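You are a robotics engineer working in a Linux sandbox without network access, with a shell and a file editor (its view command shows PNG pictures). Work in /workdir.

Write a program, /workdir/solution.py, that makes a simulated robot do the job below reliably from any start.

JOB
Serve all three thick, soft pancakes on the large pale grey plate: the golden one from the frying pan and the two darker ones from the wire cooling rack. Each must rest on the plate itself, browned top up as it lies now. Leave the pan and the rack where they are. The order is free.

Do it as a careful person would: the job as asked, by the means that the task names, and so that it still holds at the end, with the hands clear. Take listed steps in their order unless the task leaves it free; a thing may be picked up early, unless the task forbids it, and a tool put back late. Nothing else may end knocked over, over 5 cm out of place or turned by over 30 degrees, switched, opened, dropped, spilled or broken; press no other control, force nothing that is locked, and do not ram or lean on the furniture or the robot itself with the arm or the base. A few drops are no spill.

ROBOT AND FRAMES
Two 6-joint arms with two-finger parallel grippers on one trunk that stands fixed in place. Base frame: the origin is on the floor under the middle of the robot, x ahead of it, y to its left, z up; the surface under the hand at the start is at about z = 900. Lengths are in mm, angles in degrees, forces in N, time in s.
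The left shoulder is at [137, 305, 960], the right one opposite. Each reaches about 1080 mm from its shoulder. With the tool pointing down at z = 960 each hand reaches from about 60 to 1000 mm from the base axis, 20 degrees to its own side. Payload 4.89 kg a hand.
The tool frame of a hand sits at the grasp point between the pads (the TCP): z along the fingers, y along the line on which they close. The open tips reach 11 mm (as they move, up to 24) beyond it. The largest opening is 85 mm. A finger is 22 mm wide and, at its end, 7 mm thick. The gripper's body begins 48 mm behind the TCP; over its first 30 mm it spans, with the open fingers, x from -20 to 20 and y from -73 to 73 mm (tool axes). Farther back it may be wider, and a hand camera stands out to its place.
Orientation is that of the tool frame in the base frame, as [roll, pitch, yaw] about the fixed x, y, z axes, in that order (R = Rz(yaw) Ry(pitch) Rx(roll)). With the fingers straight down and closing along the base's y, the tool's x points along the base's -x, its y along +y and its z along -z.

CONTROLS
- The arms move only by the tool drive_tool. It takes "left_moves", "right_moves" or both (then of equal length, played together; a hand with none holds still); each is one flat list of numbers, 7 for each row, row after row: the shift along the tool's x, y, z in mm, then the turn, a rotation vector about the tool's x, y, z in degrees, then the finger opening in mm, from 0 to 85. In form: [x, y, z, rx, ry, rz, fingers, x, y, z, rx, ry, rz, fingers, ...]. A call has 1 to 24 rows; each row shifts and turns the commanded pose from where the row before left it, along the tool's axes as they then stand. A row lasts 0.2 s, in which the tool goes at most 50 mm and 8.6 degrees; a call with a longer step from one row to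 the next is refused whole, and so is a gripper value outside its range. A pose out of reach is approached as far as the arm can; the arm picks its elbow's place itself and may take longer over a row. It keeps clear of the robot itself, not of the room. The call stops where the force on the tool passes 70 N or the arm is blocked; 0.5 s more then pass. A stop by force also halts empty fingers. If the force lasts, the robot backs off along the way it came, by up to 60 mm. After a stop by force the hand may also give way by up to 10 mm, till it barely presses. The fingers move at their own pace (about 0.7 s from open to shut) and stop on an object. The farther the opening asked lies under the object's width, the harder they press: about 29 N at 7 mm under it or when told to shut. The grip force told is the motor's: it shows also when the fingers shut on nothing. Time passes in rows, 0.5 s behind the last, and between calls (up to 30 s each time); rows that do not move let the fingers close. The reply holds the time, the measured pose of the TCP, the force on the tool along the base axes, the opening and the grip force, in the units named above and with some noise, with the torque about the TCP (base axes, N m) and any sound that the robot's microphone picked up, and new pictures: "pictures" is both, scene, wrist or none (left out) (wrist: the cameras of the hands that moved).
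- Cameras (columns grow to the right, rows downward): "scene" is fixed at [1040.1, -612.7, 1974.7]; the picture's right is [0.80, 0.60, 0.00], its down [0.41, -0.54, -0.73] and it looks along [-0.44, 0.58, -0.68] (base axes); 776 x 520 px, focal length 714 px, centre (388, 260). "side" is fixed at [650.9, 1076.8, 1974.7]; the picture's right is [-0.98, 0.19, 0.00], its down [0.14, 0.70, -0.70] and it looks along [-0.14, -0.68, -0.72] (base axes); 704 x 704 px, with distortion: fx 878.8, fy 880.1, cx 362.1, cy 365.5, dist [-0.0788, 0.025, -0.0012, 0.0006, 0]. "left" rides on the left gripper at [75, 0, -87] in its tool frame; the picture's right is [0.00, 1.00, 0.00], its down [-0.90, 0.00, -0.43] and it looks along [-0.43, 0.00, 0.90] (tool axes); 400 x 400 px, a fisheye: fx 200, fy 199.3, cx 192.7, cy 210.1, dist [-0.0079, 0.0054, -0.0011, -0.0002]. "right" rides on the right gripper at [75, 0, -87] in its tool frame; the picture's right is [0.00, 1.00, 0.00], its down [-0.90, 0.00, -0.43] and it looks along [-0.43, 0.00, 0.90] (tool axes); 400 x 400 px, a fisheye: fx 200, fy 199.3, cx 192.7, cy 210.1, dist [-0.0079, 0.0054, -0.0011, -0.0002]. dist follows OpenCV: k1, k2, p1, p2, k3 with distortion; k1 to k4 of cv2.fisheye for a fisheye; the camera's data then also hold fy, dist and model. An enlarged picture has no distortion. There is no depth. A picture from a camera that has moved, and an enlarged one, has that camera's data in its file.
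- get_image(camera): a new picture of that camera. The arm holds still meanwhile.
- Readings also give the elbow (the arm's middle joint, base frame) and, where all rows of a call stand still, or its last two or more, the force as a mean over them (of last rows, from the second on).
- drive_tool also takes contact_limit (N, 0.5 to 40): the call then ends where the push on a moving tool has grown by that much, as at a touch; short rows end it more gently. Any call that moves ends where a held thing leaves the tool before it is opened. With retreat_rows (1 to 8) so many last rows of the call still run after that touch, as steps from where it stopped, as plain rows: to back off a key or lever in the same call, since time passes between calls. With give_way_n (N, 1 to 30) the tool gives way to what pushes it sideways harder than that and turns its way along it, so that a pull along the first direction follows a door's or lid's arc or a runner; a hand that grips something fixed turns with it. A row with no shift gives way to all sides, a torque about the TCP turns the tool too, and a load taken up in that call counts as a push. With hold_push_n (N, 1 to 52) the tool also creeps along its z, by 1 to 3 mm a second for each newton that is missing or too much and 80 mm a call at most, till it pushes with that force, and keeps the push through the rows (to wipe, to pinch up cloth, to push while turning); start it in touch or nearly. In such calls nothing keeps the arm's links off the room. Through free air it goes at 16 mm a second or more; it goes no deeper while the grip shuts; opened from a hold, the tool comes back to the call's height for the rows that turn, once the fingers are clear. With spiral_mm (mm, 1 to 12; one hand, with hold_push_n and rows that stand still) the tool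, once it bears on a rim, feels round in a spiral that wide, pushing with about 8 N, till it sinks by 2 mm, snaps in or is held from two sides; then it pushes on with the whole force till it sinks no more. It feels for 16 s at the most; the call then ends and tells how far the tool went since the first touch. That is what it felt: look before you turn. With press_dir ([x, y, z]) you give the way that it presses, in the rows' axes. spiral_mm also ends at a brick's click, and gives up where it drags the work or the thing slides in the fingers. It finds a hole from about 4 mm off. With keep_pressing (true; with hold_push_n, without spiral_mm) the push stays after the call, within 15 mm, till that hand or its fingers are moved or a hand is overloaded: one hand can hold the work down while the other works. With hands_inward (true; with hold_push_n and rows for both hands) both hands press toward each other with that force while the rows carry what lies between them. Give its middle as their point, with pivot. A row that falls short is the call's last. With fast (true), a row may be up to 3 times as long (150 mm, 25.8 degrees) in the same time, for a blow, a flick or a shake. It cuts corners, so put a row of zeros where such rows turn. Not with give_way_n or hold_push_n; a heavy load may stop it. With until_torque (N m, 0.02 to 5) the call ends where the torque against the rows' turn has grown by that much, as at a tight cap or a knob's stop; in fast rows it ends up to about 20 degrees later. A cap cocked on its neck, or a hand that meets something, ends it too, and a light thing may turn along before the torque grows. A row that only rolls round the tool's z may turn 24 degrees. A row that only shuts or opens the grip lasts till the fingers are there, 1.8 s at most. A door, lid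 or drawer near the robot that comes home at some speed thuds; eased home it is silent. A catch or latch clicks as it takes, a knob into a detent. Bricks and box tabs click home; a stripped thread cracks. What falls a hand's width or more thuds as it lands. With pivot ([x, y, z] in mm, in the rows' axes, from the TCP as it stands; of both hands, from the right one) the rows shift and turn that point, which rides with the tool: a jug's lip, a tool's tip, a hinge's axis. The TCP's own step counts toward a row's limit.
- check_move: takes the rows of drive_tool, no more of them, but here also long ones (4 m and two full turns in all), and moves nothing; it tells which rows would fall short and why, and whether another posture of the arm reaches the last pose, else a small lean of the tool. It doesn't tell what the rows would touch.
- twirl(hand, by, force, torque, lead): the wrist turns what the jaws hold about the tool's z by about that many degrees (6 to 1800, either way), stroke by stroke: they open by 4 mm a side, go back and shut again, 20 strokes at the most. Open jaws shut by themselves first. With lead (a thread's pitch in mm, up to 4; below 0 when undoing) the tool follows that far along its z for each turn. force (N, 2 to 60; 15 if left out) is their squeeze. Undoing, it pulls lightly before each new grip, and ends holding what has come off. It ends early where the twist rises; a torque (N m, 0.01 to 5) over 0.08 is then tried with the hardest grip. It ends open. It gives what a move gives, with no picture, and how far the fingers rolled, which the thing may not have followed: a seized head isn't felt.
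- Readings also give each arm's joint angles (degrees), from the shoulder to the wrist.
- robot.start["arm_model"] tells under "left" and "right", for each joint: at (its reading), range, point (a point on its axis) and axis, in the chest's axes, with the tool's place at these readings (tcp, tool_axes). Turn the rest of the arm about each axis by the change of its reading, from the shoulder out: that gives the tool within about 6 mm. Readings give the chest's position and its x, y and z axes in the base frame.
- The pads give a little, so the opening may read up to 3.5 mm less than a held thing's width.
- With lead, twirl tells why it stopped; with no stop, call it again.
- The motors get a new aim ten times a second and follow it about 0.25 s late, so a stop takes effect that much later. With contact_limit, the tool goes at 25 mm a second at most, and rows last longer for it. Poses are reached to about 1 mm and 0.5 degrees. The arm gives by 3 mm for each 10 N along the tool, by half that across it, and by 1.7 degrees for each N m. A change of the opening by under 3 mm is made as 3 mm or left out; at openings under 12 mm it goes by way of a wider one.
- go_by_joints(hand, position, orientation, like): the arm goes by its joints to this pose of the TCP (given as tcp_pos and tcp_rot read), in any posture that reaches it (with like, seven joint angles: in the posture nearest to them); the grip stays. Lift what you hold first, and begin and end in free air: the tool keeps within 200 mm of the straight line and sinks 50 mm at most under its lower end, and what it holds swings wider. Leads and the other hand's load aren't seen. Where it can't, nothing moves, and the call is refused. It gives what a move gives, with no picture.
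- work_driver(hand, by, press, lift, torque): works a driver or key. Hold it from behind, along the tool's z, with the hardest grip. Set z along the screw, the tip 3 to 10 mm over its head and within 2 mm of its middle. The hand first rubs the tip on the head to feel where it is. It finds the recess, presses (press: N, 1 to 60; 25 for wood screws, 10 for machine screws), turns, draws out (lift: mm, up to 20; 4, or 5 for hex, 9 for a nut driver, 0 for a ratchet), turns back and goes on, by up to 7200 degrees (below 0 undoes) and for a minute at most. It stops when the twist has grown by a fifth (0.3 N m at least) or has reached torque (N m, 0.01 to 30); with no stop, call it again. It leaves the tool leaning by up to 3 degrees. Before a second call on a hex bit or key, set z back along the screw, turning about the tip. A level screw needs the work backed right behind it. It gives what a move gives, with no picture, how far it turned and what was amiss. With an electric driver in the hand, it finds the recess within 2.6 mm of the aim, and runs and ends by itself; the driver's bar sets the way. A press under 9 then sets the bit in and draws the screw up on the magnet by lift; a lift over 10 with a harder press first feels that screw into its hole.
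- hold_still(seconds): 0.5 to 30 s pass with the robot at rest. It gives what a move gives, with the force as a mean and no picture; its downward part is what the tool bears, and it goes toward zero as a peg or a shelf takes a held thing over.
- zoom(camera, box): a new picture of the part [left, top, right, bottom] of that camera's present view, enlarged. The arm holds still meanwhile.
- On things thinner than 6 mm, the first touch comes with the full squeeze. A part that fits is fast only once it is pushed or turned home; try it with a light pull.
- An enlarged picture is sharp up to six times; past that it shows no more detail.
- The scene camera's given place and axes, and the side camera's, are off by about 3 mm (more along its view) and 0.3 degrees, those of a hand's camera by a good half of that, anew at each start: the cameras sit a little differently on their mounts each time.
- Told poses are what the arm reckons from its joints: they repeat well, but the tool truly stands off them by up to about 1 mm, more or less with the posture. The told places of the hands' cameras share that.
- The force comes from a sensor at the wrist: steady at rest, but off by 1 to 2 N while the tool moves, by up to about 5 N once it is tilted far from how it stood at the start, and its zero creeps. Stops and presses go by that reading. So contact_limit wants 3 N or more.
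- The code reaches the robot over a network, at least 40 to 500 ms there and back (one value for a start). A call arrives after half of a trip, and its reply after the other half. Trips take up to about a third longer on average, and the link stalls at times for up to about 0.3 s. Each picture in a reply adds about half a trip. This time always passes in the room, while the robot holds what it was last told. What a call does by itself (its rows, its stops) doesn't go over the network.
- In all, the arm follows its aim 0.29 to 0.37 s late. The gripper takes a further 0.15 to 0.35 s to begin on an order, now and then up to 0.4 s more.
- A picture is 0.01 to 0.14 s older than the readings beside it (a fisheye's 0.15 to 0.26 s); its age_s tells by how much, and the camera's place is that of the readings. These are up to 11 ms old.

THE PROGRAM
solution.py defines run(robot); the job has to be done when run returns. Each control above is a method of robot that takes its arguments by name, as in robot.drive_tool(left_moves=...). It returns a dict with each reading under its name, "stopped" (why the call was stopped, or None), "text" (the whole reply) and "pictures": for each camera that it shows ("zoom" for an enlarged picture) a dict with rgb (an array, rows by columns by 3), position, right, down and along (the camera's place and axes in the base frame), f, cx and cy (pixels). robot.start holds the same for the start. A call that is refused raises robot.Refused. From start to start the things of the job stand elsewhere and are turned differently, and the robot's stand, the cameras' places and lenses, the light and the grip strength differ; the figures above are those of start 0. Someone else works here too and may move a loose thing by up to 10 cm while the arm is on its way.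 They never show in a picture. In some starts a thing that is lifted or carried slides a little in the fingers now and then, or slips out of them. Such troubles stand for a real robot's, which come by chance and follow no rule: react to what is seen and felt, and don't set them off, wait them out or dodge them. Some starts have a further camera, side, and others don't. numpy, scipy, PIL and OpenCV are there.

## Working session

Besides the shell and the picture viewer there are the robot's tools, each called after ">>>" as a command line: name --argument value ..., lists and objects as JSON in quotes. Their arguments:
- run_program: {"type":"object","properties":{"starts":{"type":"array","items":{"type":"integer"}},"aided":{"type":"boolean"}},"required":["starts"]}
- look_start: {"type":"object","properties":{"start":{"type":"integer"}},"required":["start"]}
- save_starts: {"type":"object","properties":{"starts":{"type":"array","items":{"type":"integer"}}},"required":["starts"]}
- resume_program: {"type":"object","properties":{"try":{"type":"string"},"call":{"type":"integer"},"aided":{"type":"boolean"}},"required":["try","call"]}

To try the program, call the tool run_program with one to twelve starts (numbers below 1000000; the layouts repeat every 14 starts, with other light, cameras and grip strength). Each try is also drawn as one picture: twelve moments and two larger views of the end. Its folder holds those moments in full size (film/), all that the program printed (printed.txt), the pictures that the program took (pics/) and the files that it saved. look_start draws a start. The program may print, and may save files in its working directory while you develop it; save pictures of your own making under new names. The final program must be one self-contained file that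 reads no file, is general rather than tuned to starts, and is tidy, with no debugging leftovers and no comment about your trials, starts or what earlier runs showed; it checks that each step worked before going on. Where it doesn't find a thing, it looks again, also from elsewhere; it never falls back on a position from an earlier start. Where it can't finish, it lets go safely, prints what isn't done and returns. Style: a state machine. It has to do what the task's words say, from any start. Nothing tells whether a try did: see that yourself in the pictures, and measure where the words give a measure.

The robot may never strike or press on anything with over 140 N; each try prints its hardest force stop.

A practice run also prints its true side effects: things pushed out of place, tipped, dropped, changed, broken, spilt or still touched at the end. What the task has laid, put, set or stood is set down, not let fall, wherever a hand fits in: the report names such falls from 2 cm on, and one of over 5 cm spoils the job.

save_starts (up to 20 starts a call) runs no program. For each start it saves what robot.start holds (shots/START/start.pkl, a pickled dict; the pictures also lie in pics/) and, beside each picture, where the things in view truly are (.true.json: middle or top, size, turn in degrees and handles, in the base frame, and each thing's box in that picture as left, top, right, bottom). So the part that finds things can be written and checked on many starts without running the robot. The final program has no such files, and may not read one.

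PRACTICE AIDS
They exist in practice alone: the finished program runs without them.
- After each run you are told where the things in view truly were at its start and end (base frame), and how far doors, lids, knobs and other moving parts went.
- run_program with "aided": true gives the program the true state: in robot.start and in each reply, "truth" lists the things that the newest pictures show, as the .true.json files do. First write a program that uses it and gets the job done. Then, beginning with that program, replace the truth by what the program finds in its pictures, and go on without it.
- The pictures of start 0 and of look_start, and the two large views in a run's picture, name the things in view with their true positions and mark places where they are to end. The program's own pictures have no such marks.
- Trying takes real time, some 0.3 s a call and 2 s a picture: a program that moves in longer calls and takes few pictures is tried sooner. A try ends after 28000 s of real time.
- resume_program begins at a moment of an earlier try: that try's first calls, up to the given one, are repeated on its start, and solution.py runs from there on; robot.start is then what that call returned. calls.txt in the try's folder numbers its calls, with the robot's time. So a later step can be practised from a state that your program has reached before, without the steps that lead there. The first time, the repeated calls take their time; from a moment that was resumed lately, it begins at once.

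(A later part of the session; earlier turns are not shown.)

View /workdir/dev/sc0.png

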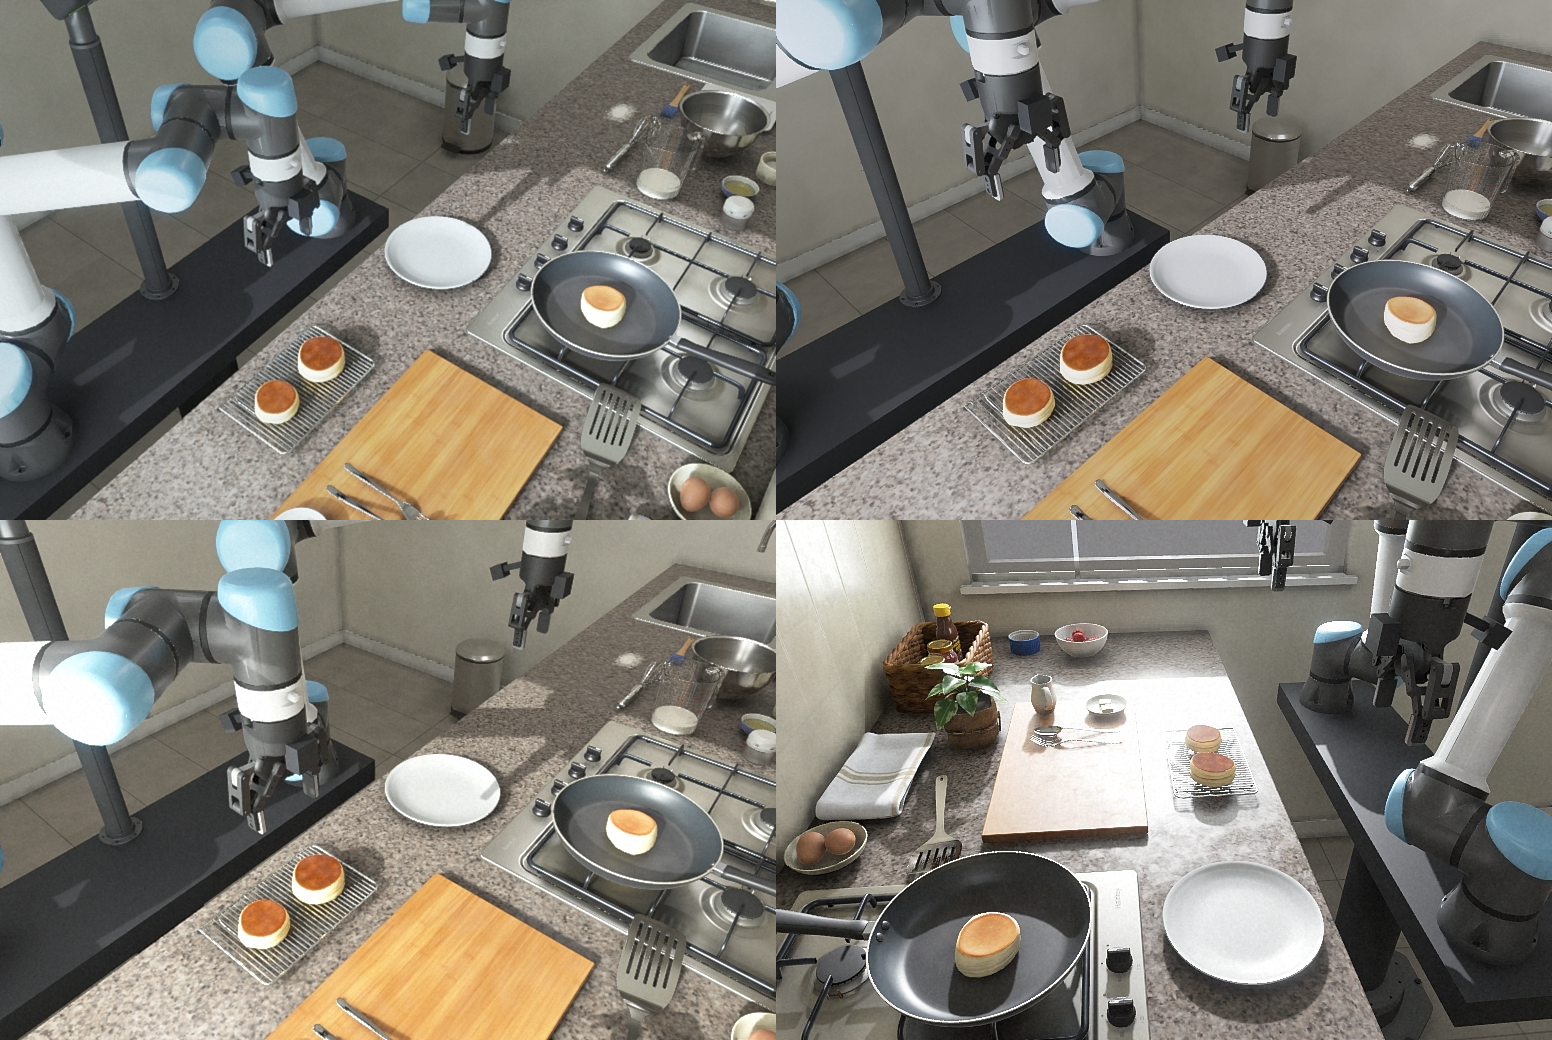

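View /workdir/dev/sc1.png

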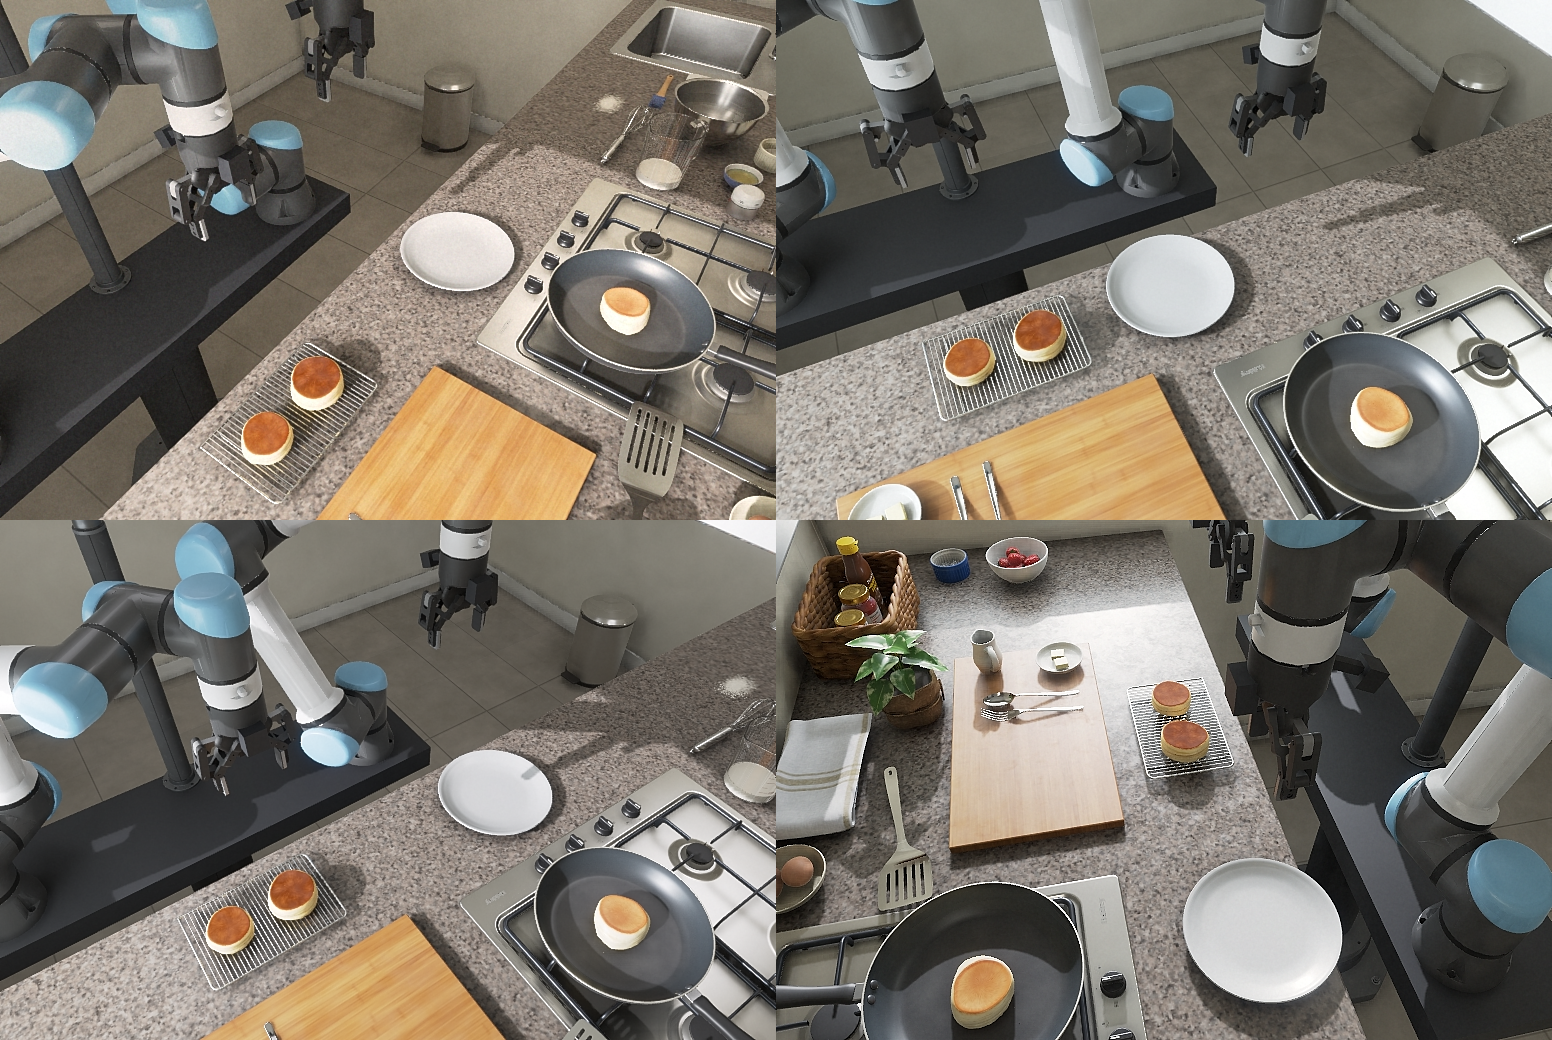

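View /workdir/dev/sc2.png

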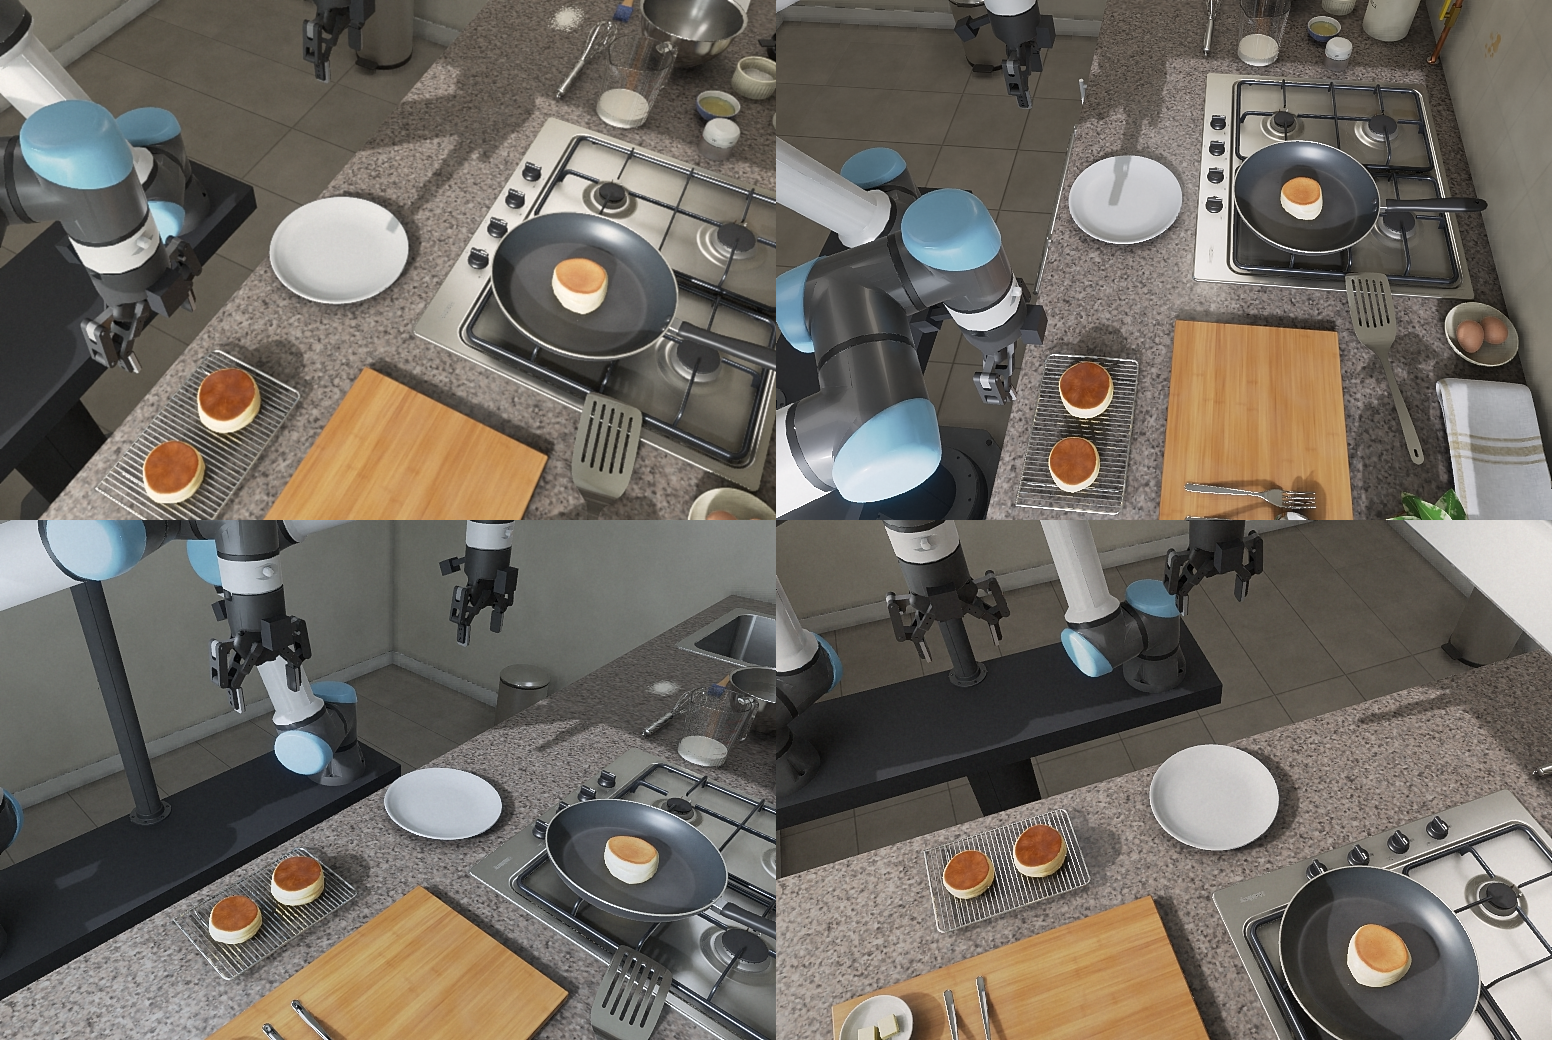

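View /workdir/dev/sc3.png

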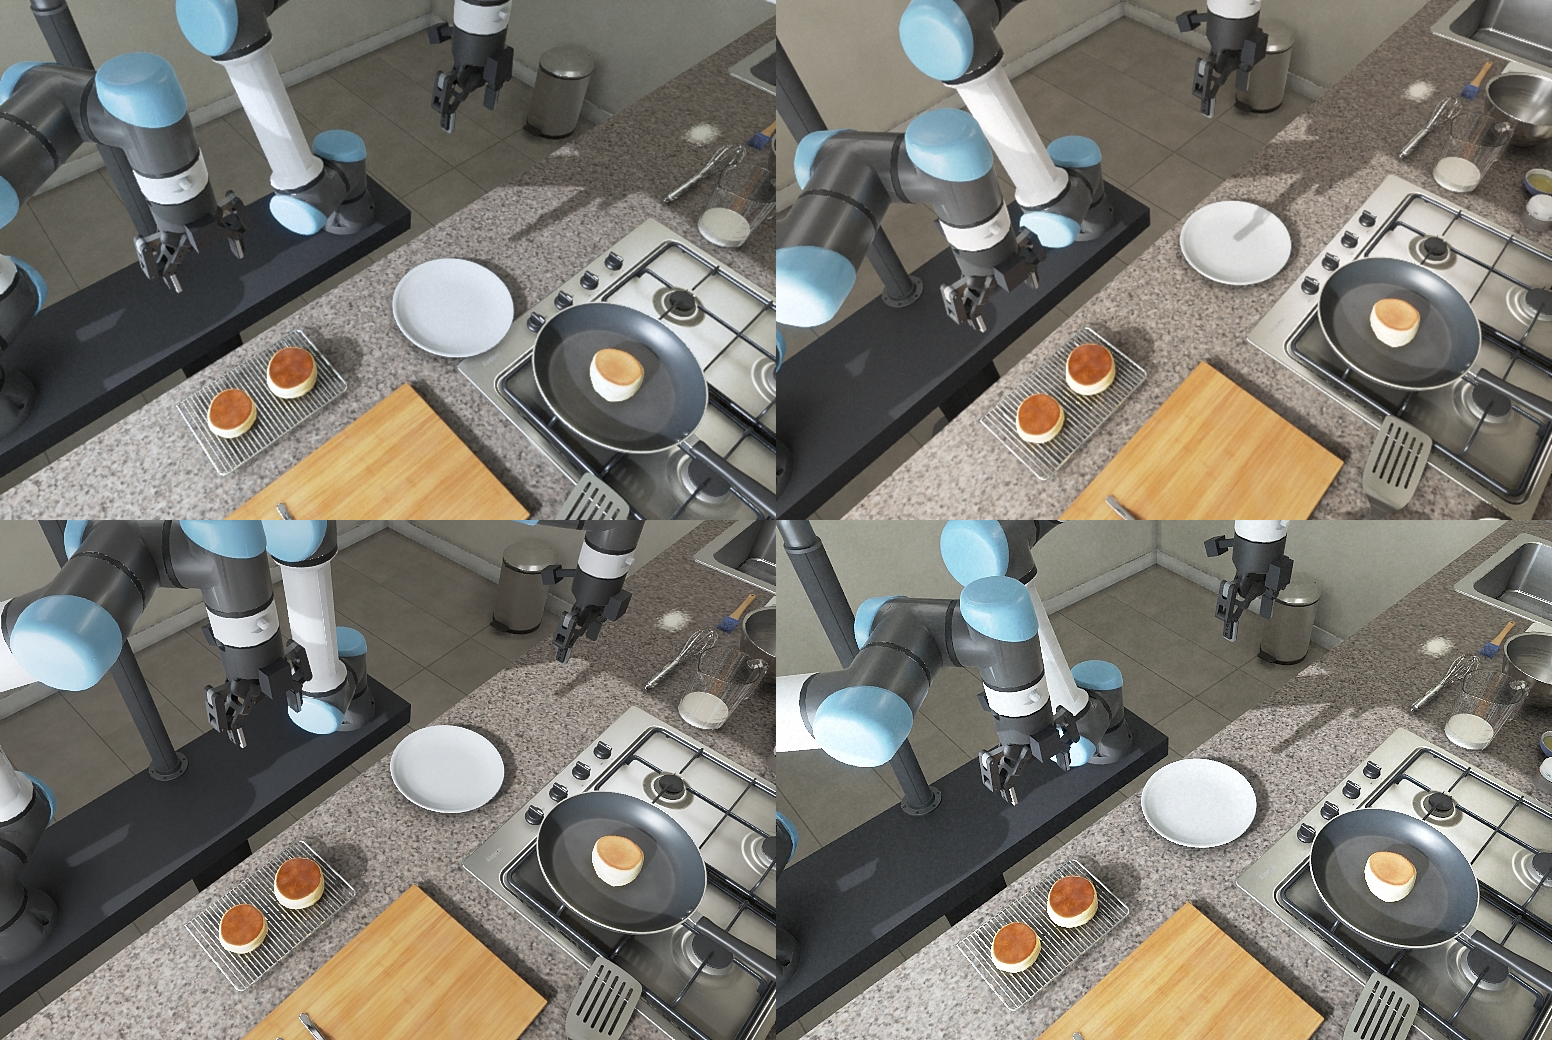

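View /workdir/dev/h0.png

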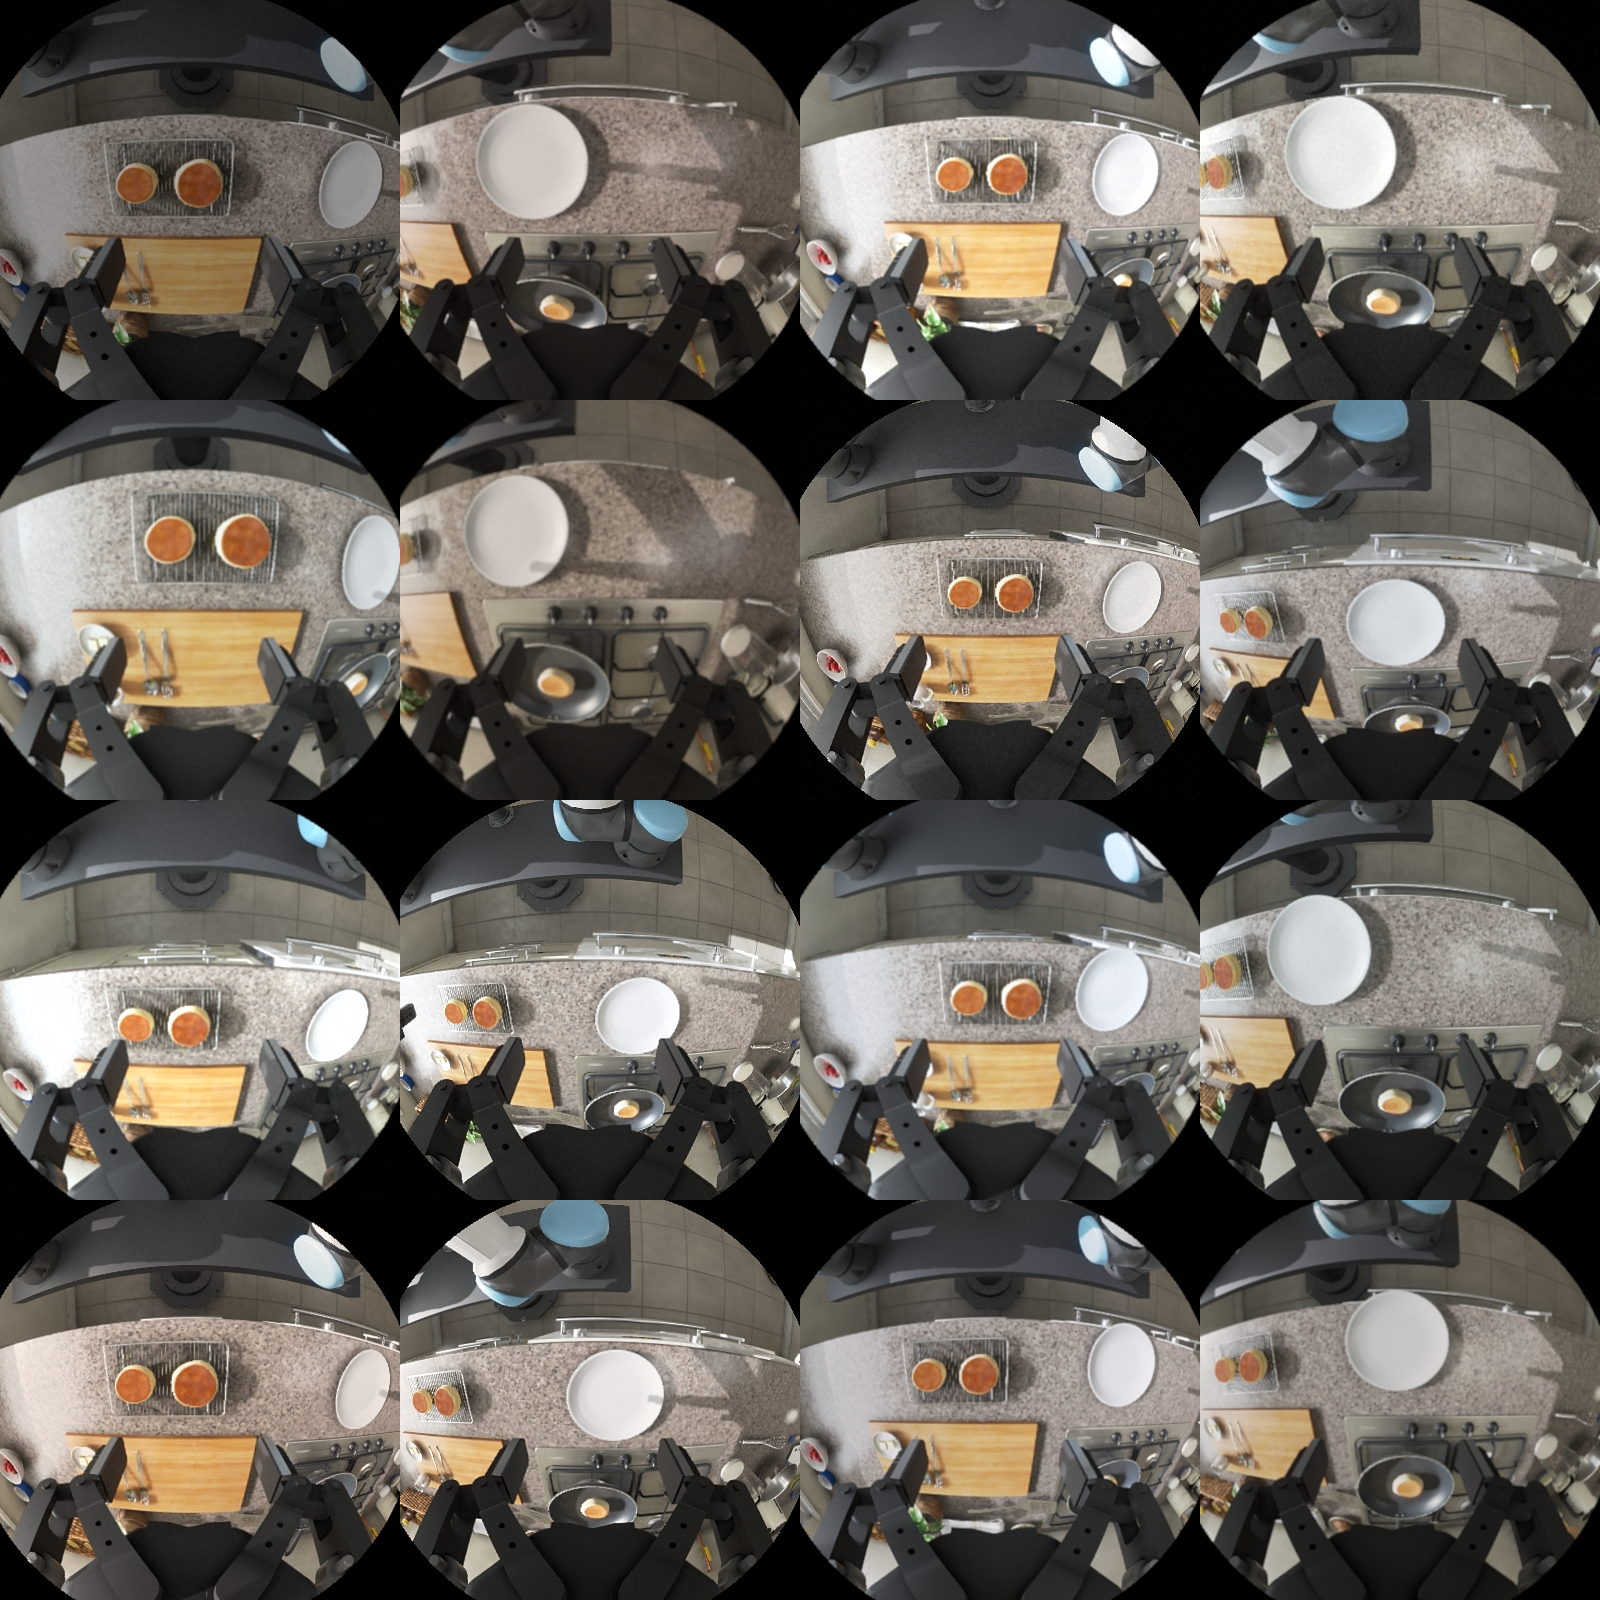

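```bash
cd /workdir; python - <<'E'
import json,glob
names={}
for s in range(20):
    for f in sorted(glob.glob(f'shots/{s}/pics/*.true.json')):
        for t in json.load(open(f))['things']:
            names.setdefault(t['name'],[]).append((s,t))
for n,v in names.items():
    print(n,len(v),v[0])
for n in names:
    if 'pancake' in n:
        seen=set()
        for s,t in names[n]:
            if s in seen: continue
            seen.add(s)
            c=t['centre']
            if s<5: print(s,n,[[a-b for a,b in zip(k,c)] for k in t['corners']])
E
```

```text
large dark pancake 80 (0, {'name': 'large dark pancake', 'centre': [431.0, -9.0, 931.0], 'corners': [[466.0, -37.0, 938.0], [451.0, 28.0, 928.0], [388.0, 10.0, 926.0], [412.0, -50.0, 922.0]], 'top_z': 951.0, 'box': [-11, 160, 15, 199]})
serving plate 80 (0, {'name': 'serving plate', 'centre': [428.0, 381.0, 912.0], 'size': [234.0, 234.0, 25.0], 'yaw': 102.0, 'tilt': 0, 'foot_top_z': [900.0, 925.0], 'box': [73, 100, 189, 219]})
golden pancake 80 (0, {'name': 'golden pancake', 'centre': [799.0, 409.0, 960.0], 'corners': [[833.0, 436.0, 950.0], [785.0, 449.0, 950.0], [759.0, 392.0, 972.0], [821.0, 367.0, 950.0]], 'top_z': 977.0, 'box': [139, 295, 175, 320]})
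small dark pancake 80 (0, {'name': 'small dark pancake', 'centre': [430.0, -131.0, 929.0], 'corners': [[457.0, -102.0, 930.0], [403.0, -100.0, 921.0], [406.0, -161.0, 921.0], [456.0, -160.0, 921.0]], 'top_z': 944.0, 'box': [-27, 169, -7, 198]})
cooling rack 80 (0, {'name': 'cooling rack', 'centre': [430.0, -70.0, 908.0], 'size': [164.0, 254.0, 16.0], 'yaw': 0.0, 'tilt': 0, 'foot_top_z': [900.0, 916.0], 'box': [-32, 141, 31, 207]})
back right knob 44 (0, {'name': 'back right knob', 'centre': [627.0, 495.0, 916.0], 'handles': [[627.0, 495.0, 923.0]], 'moves': 'turns', 'axis': [0.0, 0.0, 1.0], 'pivot': [627.0, 495.0, 906.0], 'now': 0.0, 'shut_open': [0.0, 160.0], 'box': [180, 241, 197, 259]})
back left knob 28 (0, {'name': 'back left knob', 'centre': [627.0, 575.0, 916.0], 'handles': [[627.0, 575.0, 923.0]], 'moves': 'turns', 'axis': [0.0, 0.0, 1.0], 'pivot': [627.0, 575.0, 906.0], 'now': 0.0, 'shut_open': [0.0, 160.0], 'box': [214, 241, 231, 258]})
front right knob 56 (0, {'name': 'front right knob', 'centre': [627.0, 415.0, 916.0], 'handles': [[627.0, 415.0, 923.0]], 'moves': 'turns', 'axis': [0.0, 0.0, 1.0], 'pivot': [627.0, 415.0, 906.0], 'now': 0.0, 'shut_open': [0.0, 160.0], 'box': [147, 241, 162, 259]})
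front left knob 24 (0, {'name': 'front left knob', 'centre': [627.0, 655.0, 916.0], 'handles': [[627.0, 655.0, 923.0]], 'moves': 'turns', 'axis': [0.0, 0.0, 1.0], 'pivot': [627.0, 655.0, 906.0], 'now': 0.0, 'shut_open': [0.0, 160.0], 'box': [248, 240, 257, 254]})
oven temperature dial 36 (0, {'name': 'oven temperature dial', 'centre': [287.0, 365.0, 806.0], 'handles': [[284.0, 365.0, 806.0]], 'moves': 'turns', 'axis': [1.0, 0.0, 0.0], 'pivot': [298.0, 365.0, 806.0], 'now': 0.0, 'shut_open': [0.0, 260.0], 'box': [123, 92, 141, 102]})
bamboo board 20 (0, {'name': 'bamboo board', 'centre': [712.0, -110.0, 909.0], 'size': [500.0, 290.0, 18.0], 'yaw': -90.0, 'tilt': 0, 'foot_top_z': [900.0, 918.0], 'box': [-29, 218, 79, 299]})
butter pat 36 (2, {'name': 'butter pat', 'centre': [633.0, -180.0, 932.0], 'corners': [[647.0, -190.0, 932.0], [645.0, -168.0, 932.0], [619.0, -171.0, 932.0], [621.0, -193.0, 932.0]], 'top_z': 937.0, 'box': [-24, 212, -18, 220]})
fork 16 (2, {'name': 'fork', 'centre': [700.0, -52.0, 929.0], 'size': [195.0, 25.0, 22.0], 'yaw': -2.0, 'tilt': 0, 'foot_top_z': [918.0, 940.0], 'handles': [[673.0, -51.0, 925.0]], 'box': [-6, 206, 13, 258]})
butter dish 16 (2, {'name': 'butter dish', 'centre': [635.0, -195.0, 928.0], 'size': [100.0, 98.0, 20.0], 'yaw': -90.0, 'tilt': 0, 'foot_top_z': [918.0, 938.0], 'box': [-30, 205, -15, 230]})
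spoon 12 (2, {'name': 'spoon', 'centre': [700.0, -95.0, 927.0], 'size': [189.0, 39.0, 18.0], 'yaw': 1.0, 'tilt': 0, 'foot_top_z': [918.0, 936.0], 'handles': [[674.0, -96.0, 926.0]], 'box': [-12, 207, 7, 255]})
top kitchen unit drawer 16 (2, {'name': 'top kitchen unit drawer', 'centre': [547.0, 58.0, 778.0], 'handles': [[302.0, 58.0, 796.0]], 'moves': 'slides', 'axis': [-1.0, 0.0, 0.0], 'now': 0.0, 'shut_open': [0.0, 475.0]})
small burner cap 4 (14, {'name': 'small burner cap', 'centre': [775.0, 668.0, 923.0], 'size': [47.0, 47.0, 6.0], 'yaw': -90.0, 'tilt': 0, 'foot_top_z': [920.0, 926.0], 'box': [230, 250, 249, 265]})
frying pan 4 (14, {'name': 'frying pan', 'centre': [892.0, 393.0, 977.0], 'size': [465.0, 281.0, 74.0], 'yaw': -4.0, 'tilt': 0, 'foot_top_z': [940.0, 1014.0], 'handles': [[1039.0, 383.0, 992.0]], 'box': [69, 226, 187, 333]})
0 large dark pancake [[35.0, -28.0, 7.0], [20.0, 37.0, -3.0], [-43.0, 19.0, -5.0], [-19.0, -41.0, -9.0]]
1 large dark pancake [[35.0, -28.0, 7.0], [20.0, 37.0, -3.0], [-43.0, 19.0, -5.0], [-19.0, -41.0, -9.0]]
2 large dark pancake [[35.0, -28.0, 7.0], [20.0, 37.0, -3.0], [-43.0, 19.0, -5.0], [-19.0, -41.0, -9.0]]
3 large dark pancake [[35.0, -28.0, 7.0], [20.0, 37.0, -3.0], [-43.0, 19.0, -5.0], [-19.0, -41.0, -9.0]]
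4 large dark pancake [[35.0, -28.0, 7.0], [20.0, 36.0, -3.0], [-43.0, 18.0, -5.0], [-19.0, -41.0, -9.0]]
0 golden pancake [[34.0, 27.0, -10.0], [-14.0, 40.0, -10.0], [-40.0, -17.0, 12.0], [22.0, -42.0, -10.0]]
1 golden pancake [[34.0, 27.0, -10.0], [-14.0, 40.0, -10.0], [-40.0, -17.0, 12.0], [22.0, -42.0, -10.0]]
2 golden pancake [[34.0, 28.0, -10.0], [-14.0, 40.0, -10.0], [-40.0, -17.0, 12.0], [22.0, -41.0, -10.0]]
3 golden pancake [[34.0, 28.0, -10.0], [-14.0, 40.0, -10.0], [-40.0, -17.0, 12.0], [22.0, -41.0, -10.0]]
4 golden pancake [[34.0, 27.0, -10.0], [-14.0, 40.0, -10.0], [-40.0, -18.0, 12.0], [22.0, -42.0, -10.0]]
0 small dark pancake [[27.0, 29.0, 1.0], [-27.0, 31.0, -8.0], [-24.0, -30.0, -8.0], [26.0, -29.0, -8.0]]
1 small dark pancake [[27.0, 29.0, 1.0], [-27.0, 31.0, -8.0], [-24.0, -30.0, -8.0], [26.0, -29.0, -8.0]]
2 small dark pancake [[27.0, 29.0, 1.0], [-27.0, 31.0, -8.0], [-24.0, -30.0, -8.0], [26.0, -29.0, -8.0]]
3 small dark pancake [[27.0, 29.0, 1.0], [-27.0, 31.0, -8.0], [-24.0, -30.0, -8.0], [26.0, -29.0, -8.0]]
4 small dark pancake [[27.0, 29.0, 1.0], [-27.0, 31.0, -8.0], [-24.0, -30.0, -8.0], [26.0, -29.0, -8.0]]
```

```bash
cd /workdir; cat > dev/lib.py <<'E'
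import numpy as np, pickle, cv2
from scipy.spatial.transform import Rotation as Rot
DOWN=np.diag([-1.,1,-1])
def rz(a): return Rot.from_euler('z',a,degrees=True).as_matrix()
def rx(a): return Rot.from_euler('x',a,degrees=True).as_matrix()
def ry(a): return Rot.from_euler('y',a,degrees=True).as_matrix()
def down(a=0): return rz(a)@DOWN
class Bot:
    def __init__(s,robot):
        s.r=robot; s.last=robot.start; s.T={}; s.note(robot.start); s.n=0
        s.w={h:min(85,robot.start[h+'_width']) for h in('left','right')}
        s.cmd={h:s.pose(h) for h in s.w}
    def note(s,rep):
        if 'left_tcp_pos' in rep: s.last=rep
        t=rep.get('truth')
        if t:
            for x in (t['things'] if isinstance(t,dict) else t): s.T[x['name']]=x
        return rep
    def pose(s,h):
        return np.array(s.last[h+'_tcp_pos']),Rot.from_euler('xyz',s.last[h+'_tcp_rot'],degrees=True).as_matrix()
    def rows(s,h,p,R,w,n):
        p0,R0=s.cmd[h]; out=[]
        rv=Rot.from_matrix(R0.T@R).as_rotvec()/n; d=(np.array(p)-p0)/n; Rk=R0
        for k in range(n):
            out.append([*(Rk.T@d),*np.degrees(rv),w]); Rk=Rk@Rot.from_rotvec(rv).as_matrix()
        s.cmd[h]=(np.array(p,float),R); s.w[h]=w
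        return out
    def count(s,h,p,R,step,turn):
        p0,R0=s.cmd[h]
        return max(1,int(np.ceil(max(np.linalg.norm(p-p0)/step,np.degrees(Rot.from_matrix(R0.T@R).magnitude())/turn))))
    def go(s,h,p=None,R=None,w=None,step=40,turn=8,n=1,**kw):
        return s.go2({h:(p,R,w)},step,turn,n,**kw)
    def go2(s,goals,step=40,turn=8,n=1,**kw):
        g={h:(s.cmd[h][0] if p is None else np.array(p,float),s.cmd[h][1] if R is None else R,s.w[h] if w is None else w) for h,(p,R,w) in goals.items()}
        n=max([n]+[s.count(h,p,R,step,turn) for h,(p,R,w) in g.items()])
        rows={h:s.rows(h,*g[h],n) for h in g}
        pics=kw.pop('pictures',None)
        for i in range(0,n,24):
            k=dict(kw)
            if pics and i+24>=n: k['pictures']=pics
            rep=s.note(s.r.drive_tool(**{h+'_moves':[float(v) for r in rows[h][i:i+24] for v in r] for h in g},**k))
            if rep['stopped']:
                print('STOPPED',rep['stopped'])
                for h in g: s.cmd[h]=s.pose(h)
                break
        return rep
    def show(s,h,tag=''):
        l=s.last; print(tag,h,'t',l['clock'],l[h+'_tcp_pos'],l[h+'_tcp_rot'],'F',l[h+'_ft_force'],'T',l[h+'_ft_torque'],'w',l[h+'_width'],'gf',l[h+'_finger_force'])
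    def save(s,name,rep):
        pickle.dump(dict(rep),open(f'{name}.pkl','wb'))
    def img(s,cam,name):
        rep=s.note(s.r.get_image(camera=cam)); s.save(name,rep); return rep
    def zoomat(s,cam,p,size,name,pic=None):
        c=pic or s.cams[cam]
        u=project(c,np.array([p]))[0]; k=size*c['f']/np.linalg.norm(np.array(p)-c['position'])/2
        H,W=c['rgb'].shape[:2]
        box=[max(0,u[0]-k),max(0,u[1]-k),min(W,u[0]+k),min(H,u[1]+k)]
        try:
            rep=s.note(s.r.zoom(camera=cam,box=[int(round(v)) for v in box]))
        except s.r.Refused as e:
            print('zoom refused',e); return None
        s.save(name,rep); return rep
def project(c,P):
    d=np.asarray(P,float)-c['position']
    x,y,z=d@c['right'],d@c['down'],d@c['along']
    fy=c.get('fy',c['f']); m=c.get('model')
    if m=='fisheye':
        r=np.hypot(x,y); th=np.arctan2(r,z); k=c['dist']
        td=th*(1+k[0]*th**2+k[1]*th**4+k[2]*th**6+k[3]*th**8)
        a,b=x*td/np.maximum(r,1e-9),y*td/np.maximum(r,1e-9)
    else:
        a,b=x/z,y/z
        if m=='radial':
            k1,k2,p1,p2,k3=c['dist']; r2=a*a+b*b; g=1+k1*r2+k2*r2**2+k3*r2**3
            a,b=a*g+2*p1*a*b+p2*(r2+2*a*a),b*g+p1*(r2+2*b*b)+2*p2*a*b
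    return np.stack([c['f']*a+c['cx'],fy*b+c['cy']],-1)
E
cat > dev/e1.py <<'E'
def run(robot):
    b=Bot(robot); b.cams=robot.start['pictures']
    print(robot.start.get('truth'))
    for n,k in(('large dark pancake','L'),('small dark pancake','S'),('golden pancake','G')):
        c=b.T[n]['centre']
        b.zoomat('scene',c,200,'scene'+k); b.zoomat('side',c,200,'side'+k)
    for n,k,h in(('large dark pancake','L','right'),('small dark pancake','S','right'),('golden pancake','G','left')):
        c=np.array(b.T[n]['centre'])
        rep=b.go(h,c+[75,0,130],down(),pictures='wrist'); b.save('top'+k,rep); print(rep['text'])
        rep=b.zoomat(h,c,130,'ztop'+k,rep['pictures'][h]); print(rep['text'], {k:v for k,v in rep['pictures']['zoom'].items() if k!='rgb'})
        rep=b.go(h,c+[-60,0,70] if h=='right' else c+[-30,0,90],down(),pictures='wrist'); b.save('obl'+k,rep)
        b.zoomat(h,c,130,'zobl'+k,rep['pictures'][h])
        b.go(h,c+[0,0,150])
    b.go('right',[400,-300,1150])
    rep=b.go('left',[900,100,1100],down(),pictures='both'); b.save('spat',rep)
    print(rep['truth'])
E
cat dev/lib.py dev/e1.py > solution.py
```

```text
(no output)
```

>>> run_program --starts '[0]' --aided true

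```text
start 0: the program ran to its end; ended at 27 s after 23 calls; force stops 0; side effects: none; picture: runs/002_start0/film.png
truly, at the start (base frame, mm): large dark pancake middle [431.0, -9.0, 931.0]; serving plate middle [428.0, 381.0, 912.0], turned 102.0 degrees; golden pancake middle [799.0, 409.0, 960.0]; small dark pancake middle [430.0, -131.0, 929.0]; cooling rack middle [430.0, -70.0, 908.0], turned 0.0 degrees; back right knob middle [627.0, 495.0, 916.0], turned to 0.0 degrees (shut 0.0, open 160.0); back left knob middle [627.0, 575.0, 916.0], turned to 0.0 degrees (shut 0.0, open 160.0); front right knob middle [627.0, 415.0, 916.0], turned to 0.0 degrees (shut 0.0, open 160.0); front left knob middle [627.0, 655.0, 916.0], turned to 0.0 degrees (shut 0.0, open 160.0); oven temperature dial middle [287.0, 365.0, 806.0], turned to 0.0 degrees (shut 0.0, open 260.0); bamboo board middle [712.0, -110.0, 909.0], turned -90.0 degrees
truly, at the end (base frame, mm): large dark pancake middle [431.0, -9.0, 931.0]; serving plate middle [428.0, 381.0, 912.0], turned 102.0 degrees; golden pancake middle [799.0, 409.0, 960.0]; small dark pancake middle [430.0, -131.0, 929.0]; slotted turner middle [940.0, 87.0, 924.0], turned 101.0 degrees; frying pan middle [892.0, 393.0, 977.0], turned -4.0 degrees; right pan support middle [882.0, 397.0, 921.0], turned -90.0 degrees; egg middle [1084.0, 143.0, 928.0], turned 105.0 degrees; medium burner cap middle [996.0, 398.0, 923.0], turned -90.0 degrees; egg dish middle [1105.0, 152.0, 914.0], turned -90.0 degrees; egg middle [1126.0, 160.0, 928.0], turned -80.0 degrees; butter pat middle [633.0, -281.0, 932.0]; butter pat middle [638.0, -310.0, 932.0]; butter dish middle [635.0, -295.0, 928.0],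 turned -90.0 degrees; cooling rack middle [430.0, -70.0, 908.0], turned 0.0 degrees; front right knob middle [627.0, 415.0, 916.0], turned to 0.0 degrees (shut 0.0, open 160.0)
truly, parts that move: back right knob turns from 0 (shut) to 160 (open) degrees: 0 at the start, 0 to 0 on the way, 0 at the end; back left knob turns from 0 (shut) to 160 (open) degrees: 0 at the start, 0 to 0 on the way, 0 at the end; front right knob turns from 0 (shut) to 160 (open) degrees: 0 at the start, 0 to 0 on the way, 0 at the end; front left knob turns from 0 (shut) to 160 (open) degrees: 0 at the start, 0 to 0 on the way, 0 at the end; oven temperature dial turns from 0 (shut) to 260 (open) degrees: 0 at the start, 0 to 0 on the way, 0 at the end; top kitchen unit drawer slides from 0 (shut) to 475 (open) mm: 0 at the start, 0 to 0 on the way, 0 at the end
corners': [[466.0, -37.0, 938.0], [451.0, 28.0, 928.0], [388.0, 10.0, 926.0], [412.0, -50.0, 922.0]], 'top_z': 951.0}, {'name': 'serving plate', 'centre': [428.0, 381.0, 912.0], 'size': [234.0, 234.0, 25.0], 'yaw': 102.0, 'tilt': 0, 'foot_top_z': [900.0, 925.0]}, {'name': 'golden pancake', 'centre': [799.0, 409.0, 960.0], 'corners': [[833.0, 436.0, 950.0], [785.0, 449.0, 950.0], [759.0, 392.0, 972.0], [821.0, 367.0, 950.0]], 'top_z': 977.0}, {'name': 'small dark pancake', 'centre': [430.0, -131.0, 929.0], 'corners': [[457.0, -102.0, 930.0], [403.0, -100.0, 921.0], [406.0, -161.0, 921.0], [456.0, -160.0, 921.0]], 'top_z': 944.0}, {'name': 'slotted turner', 'centre': [940.0, 87.0, 924.0], 'size': [330.0, 81.0, 75.0], 'yaw': 101.0, 'tilt': 20, 'foot_top_z': [832.0, 1016.0], 'handles': [[955.0, 9.0, 905.0]]}, {'name': 'frying pan', 'centre': [892.0, 393.0, 977.0], 'size': [465.0, 281.0, 74.0], 'yaw': -4.0, 'tilt': 0, 'foot_top_z': [940.0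, 1014.0], 'handles': [[1039.0, 383.0, 992.0]]}, {'name': 'right pan support', 'centre': [882.0, 397.0, 921.0], 'size': [271.0, 430.0, 38.0], 'yaw': -90.0, 'tilt': 0, 'foot_top_z': [902.0, 940.0]}, {'name': 'large burner cap', 'centre': [780.0, 398.0, 923.0], 'size': [85.0, 85.0, 6.0], 'yaw': -90.0, 'tilt': 0, 'foot_top_z': [920.0, 926.0]}, {'name': 'egg', 'centre': [1084.0, 143.0, 928.0], 'size': [43.0, 43.0, 57.0], 'yaw': 105.0, 'tilt': 111, 'foot_top_z': [896.0, 960.0]}, {'name': 'medium burner cap', 'centre': [996.0, 398.0, 923.0], 'size': [63.0, 63.0, 6.0], 'yaw': -90.0, 'tilt': 0, 'foot_top_z': [920.0, 926.0]}, {'name': 'egg dish', 'centre': [1105.0, 152.0, 914.0], 'size': [125.0, 123.0, 28.0], 'yaw': -90.0, 'tilt': 0, 'foot_top_z': [900.0, 928.0]}, {'name': 'egg', 'centre': [1126.0, 160.0, 928.0], 'size': [43.0, 43.0, 57.0], 'yaw': -80.0, 'tilt': 112, 'foot_top_z': [896.0, 960.0]}, {'name': 'butter pat', 'centre': [633.0, -281.0, 932.0], 'corners': [[647.0, -290.0, 932.0], [645.0, -269.0, 932.0], [619.0, -271.0, 932.0], [621.0, -293.0, 932.0]], 'top_z': 937.0}, {'name': 'butter pat', 'centre': [638.0, -310.0, 932.0], 'corners': [[652.0, -300.0, 932.0], [626.0, -298.0, 932.0], [624.0, -319.0, 932.0], [650.0, -322.0, 932.0]], 'top_z': 937.0}, {'name': 'butter dish', 'centre': [635.0, -295.0, 928.0], 'size': [100.0, 98.0, 20.0], 'yaw': -90.0, 'tilt': 0, 'foot_top_z': [918.0, 938.0]}, {'name': 'cooling rack', 'centre': [430.0, -70.0, 908.0], 'size': [164.0, 254.0, 16.0], 'yaw': 0.0, 'tilt': 0, 'foot_top_z': [900.0, 916.0]}]
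```

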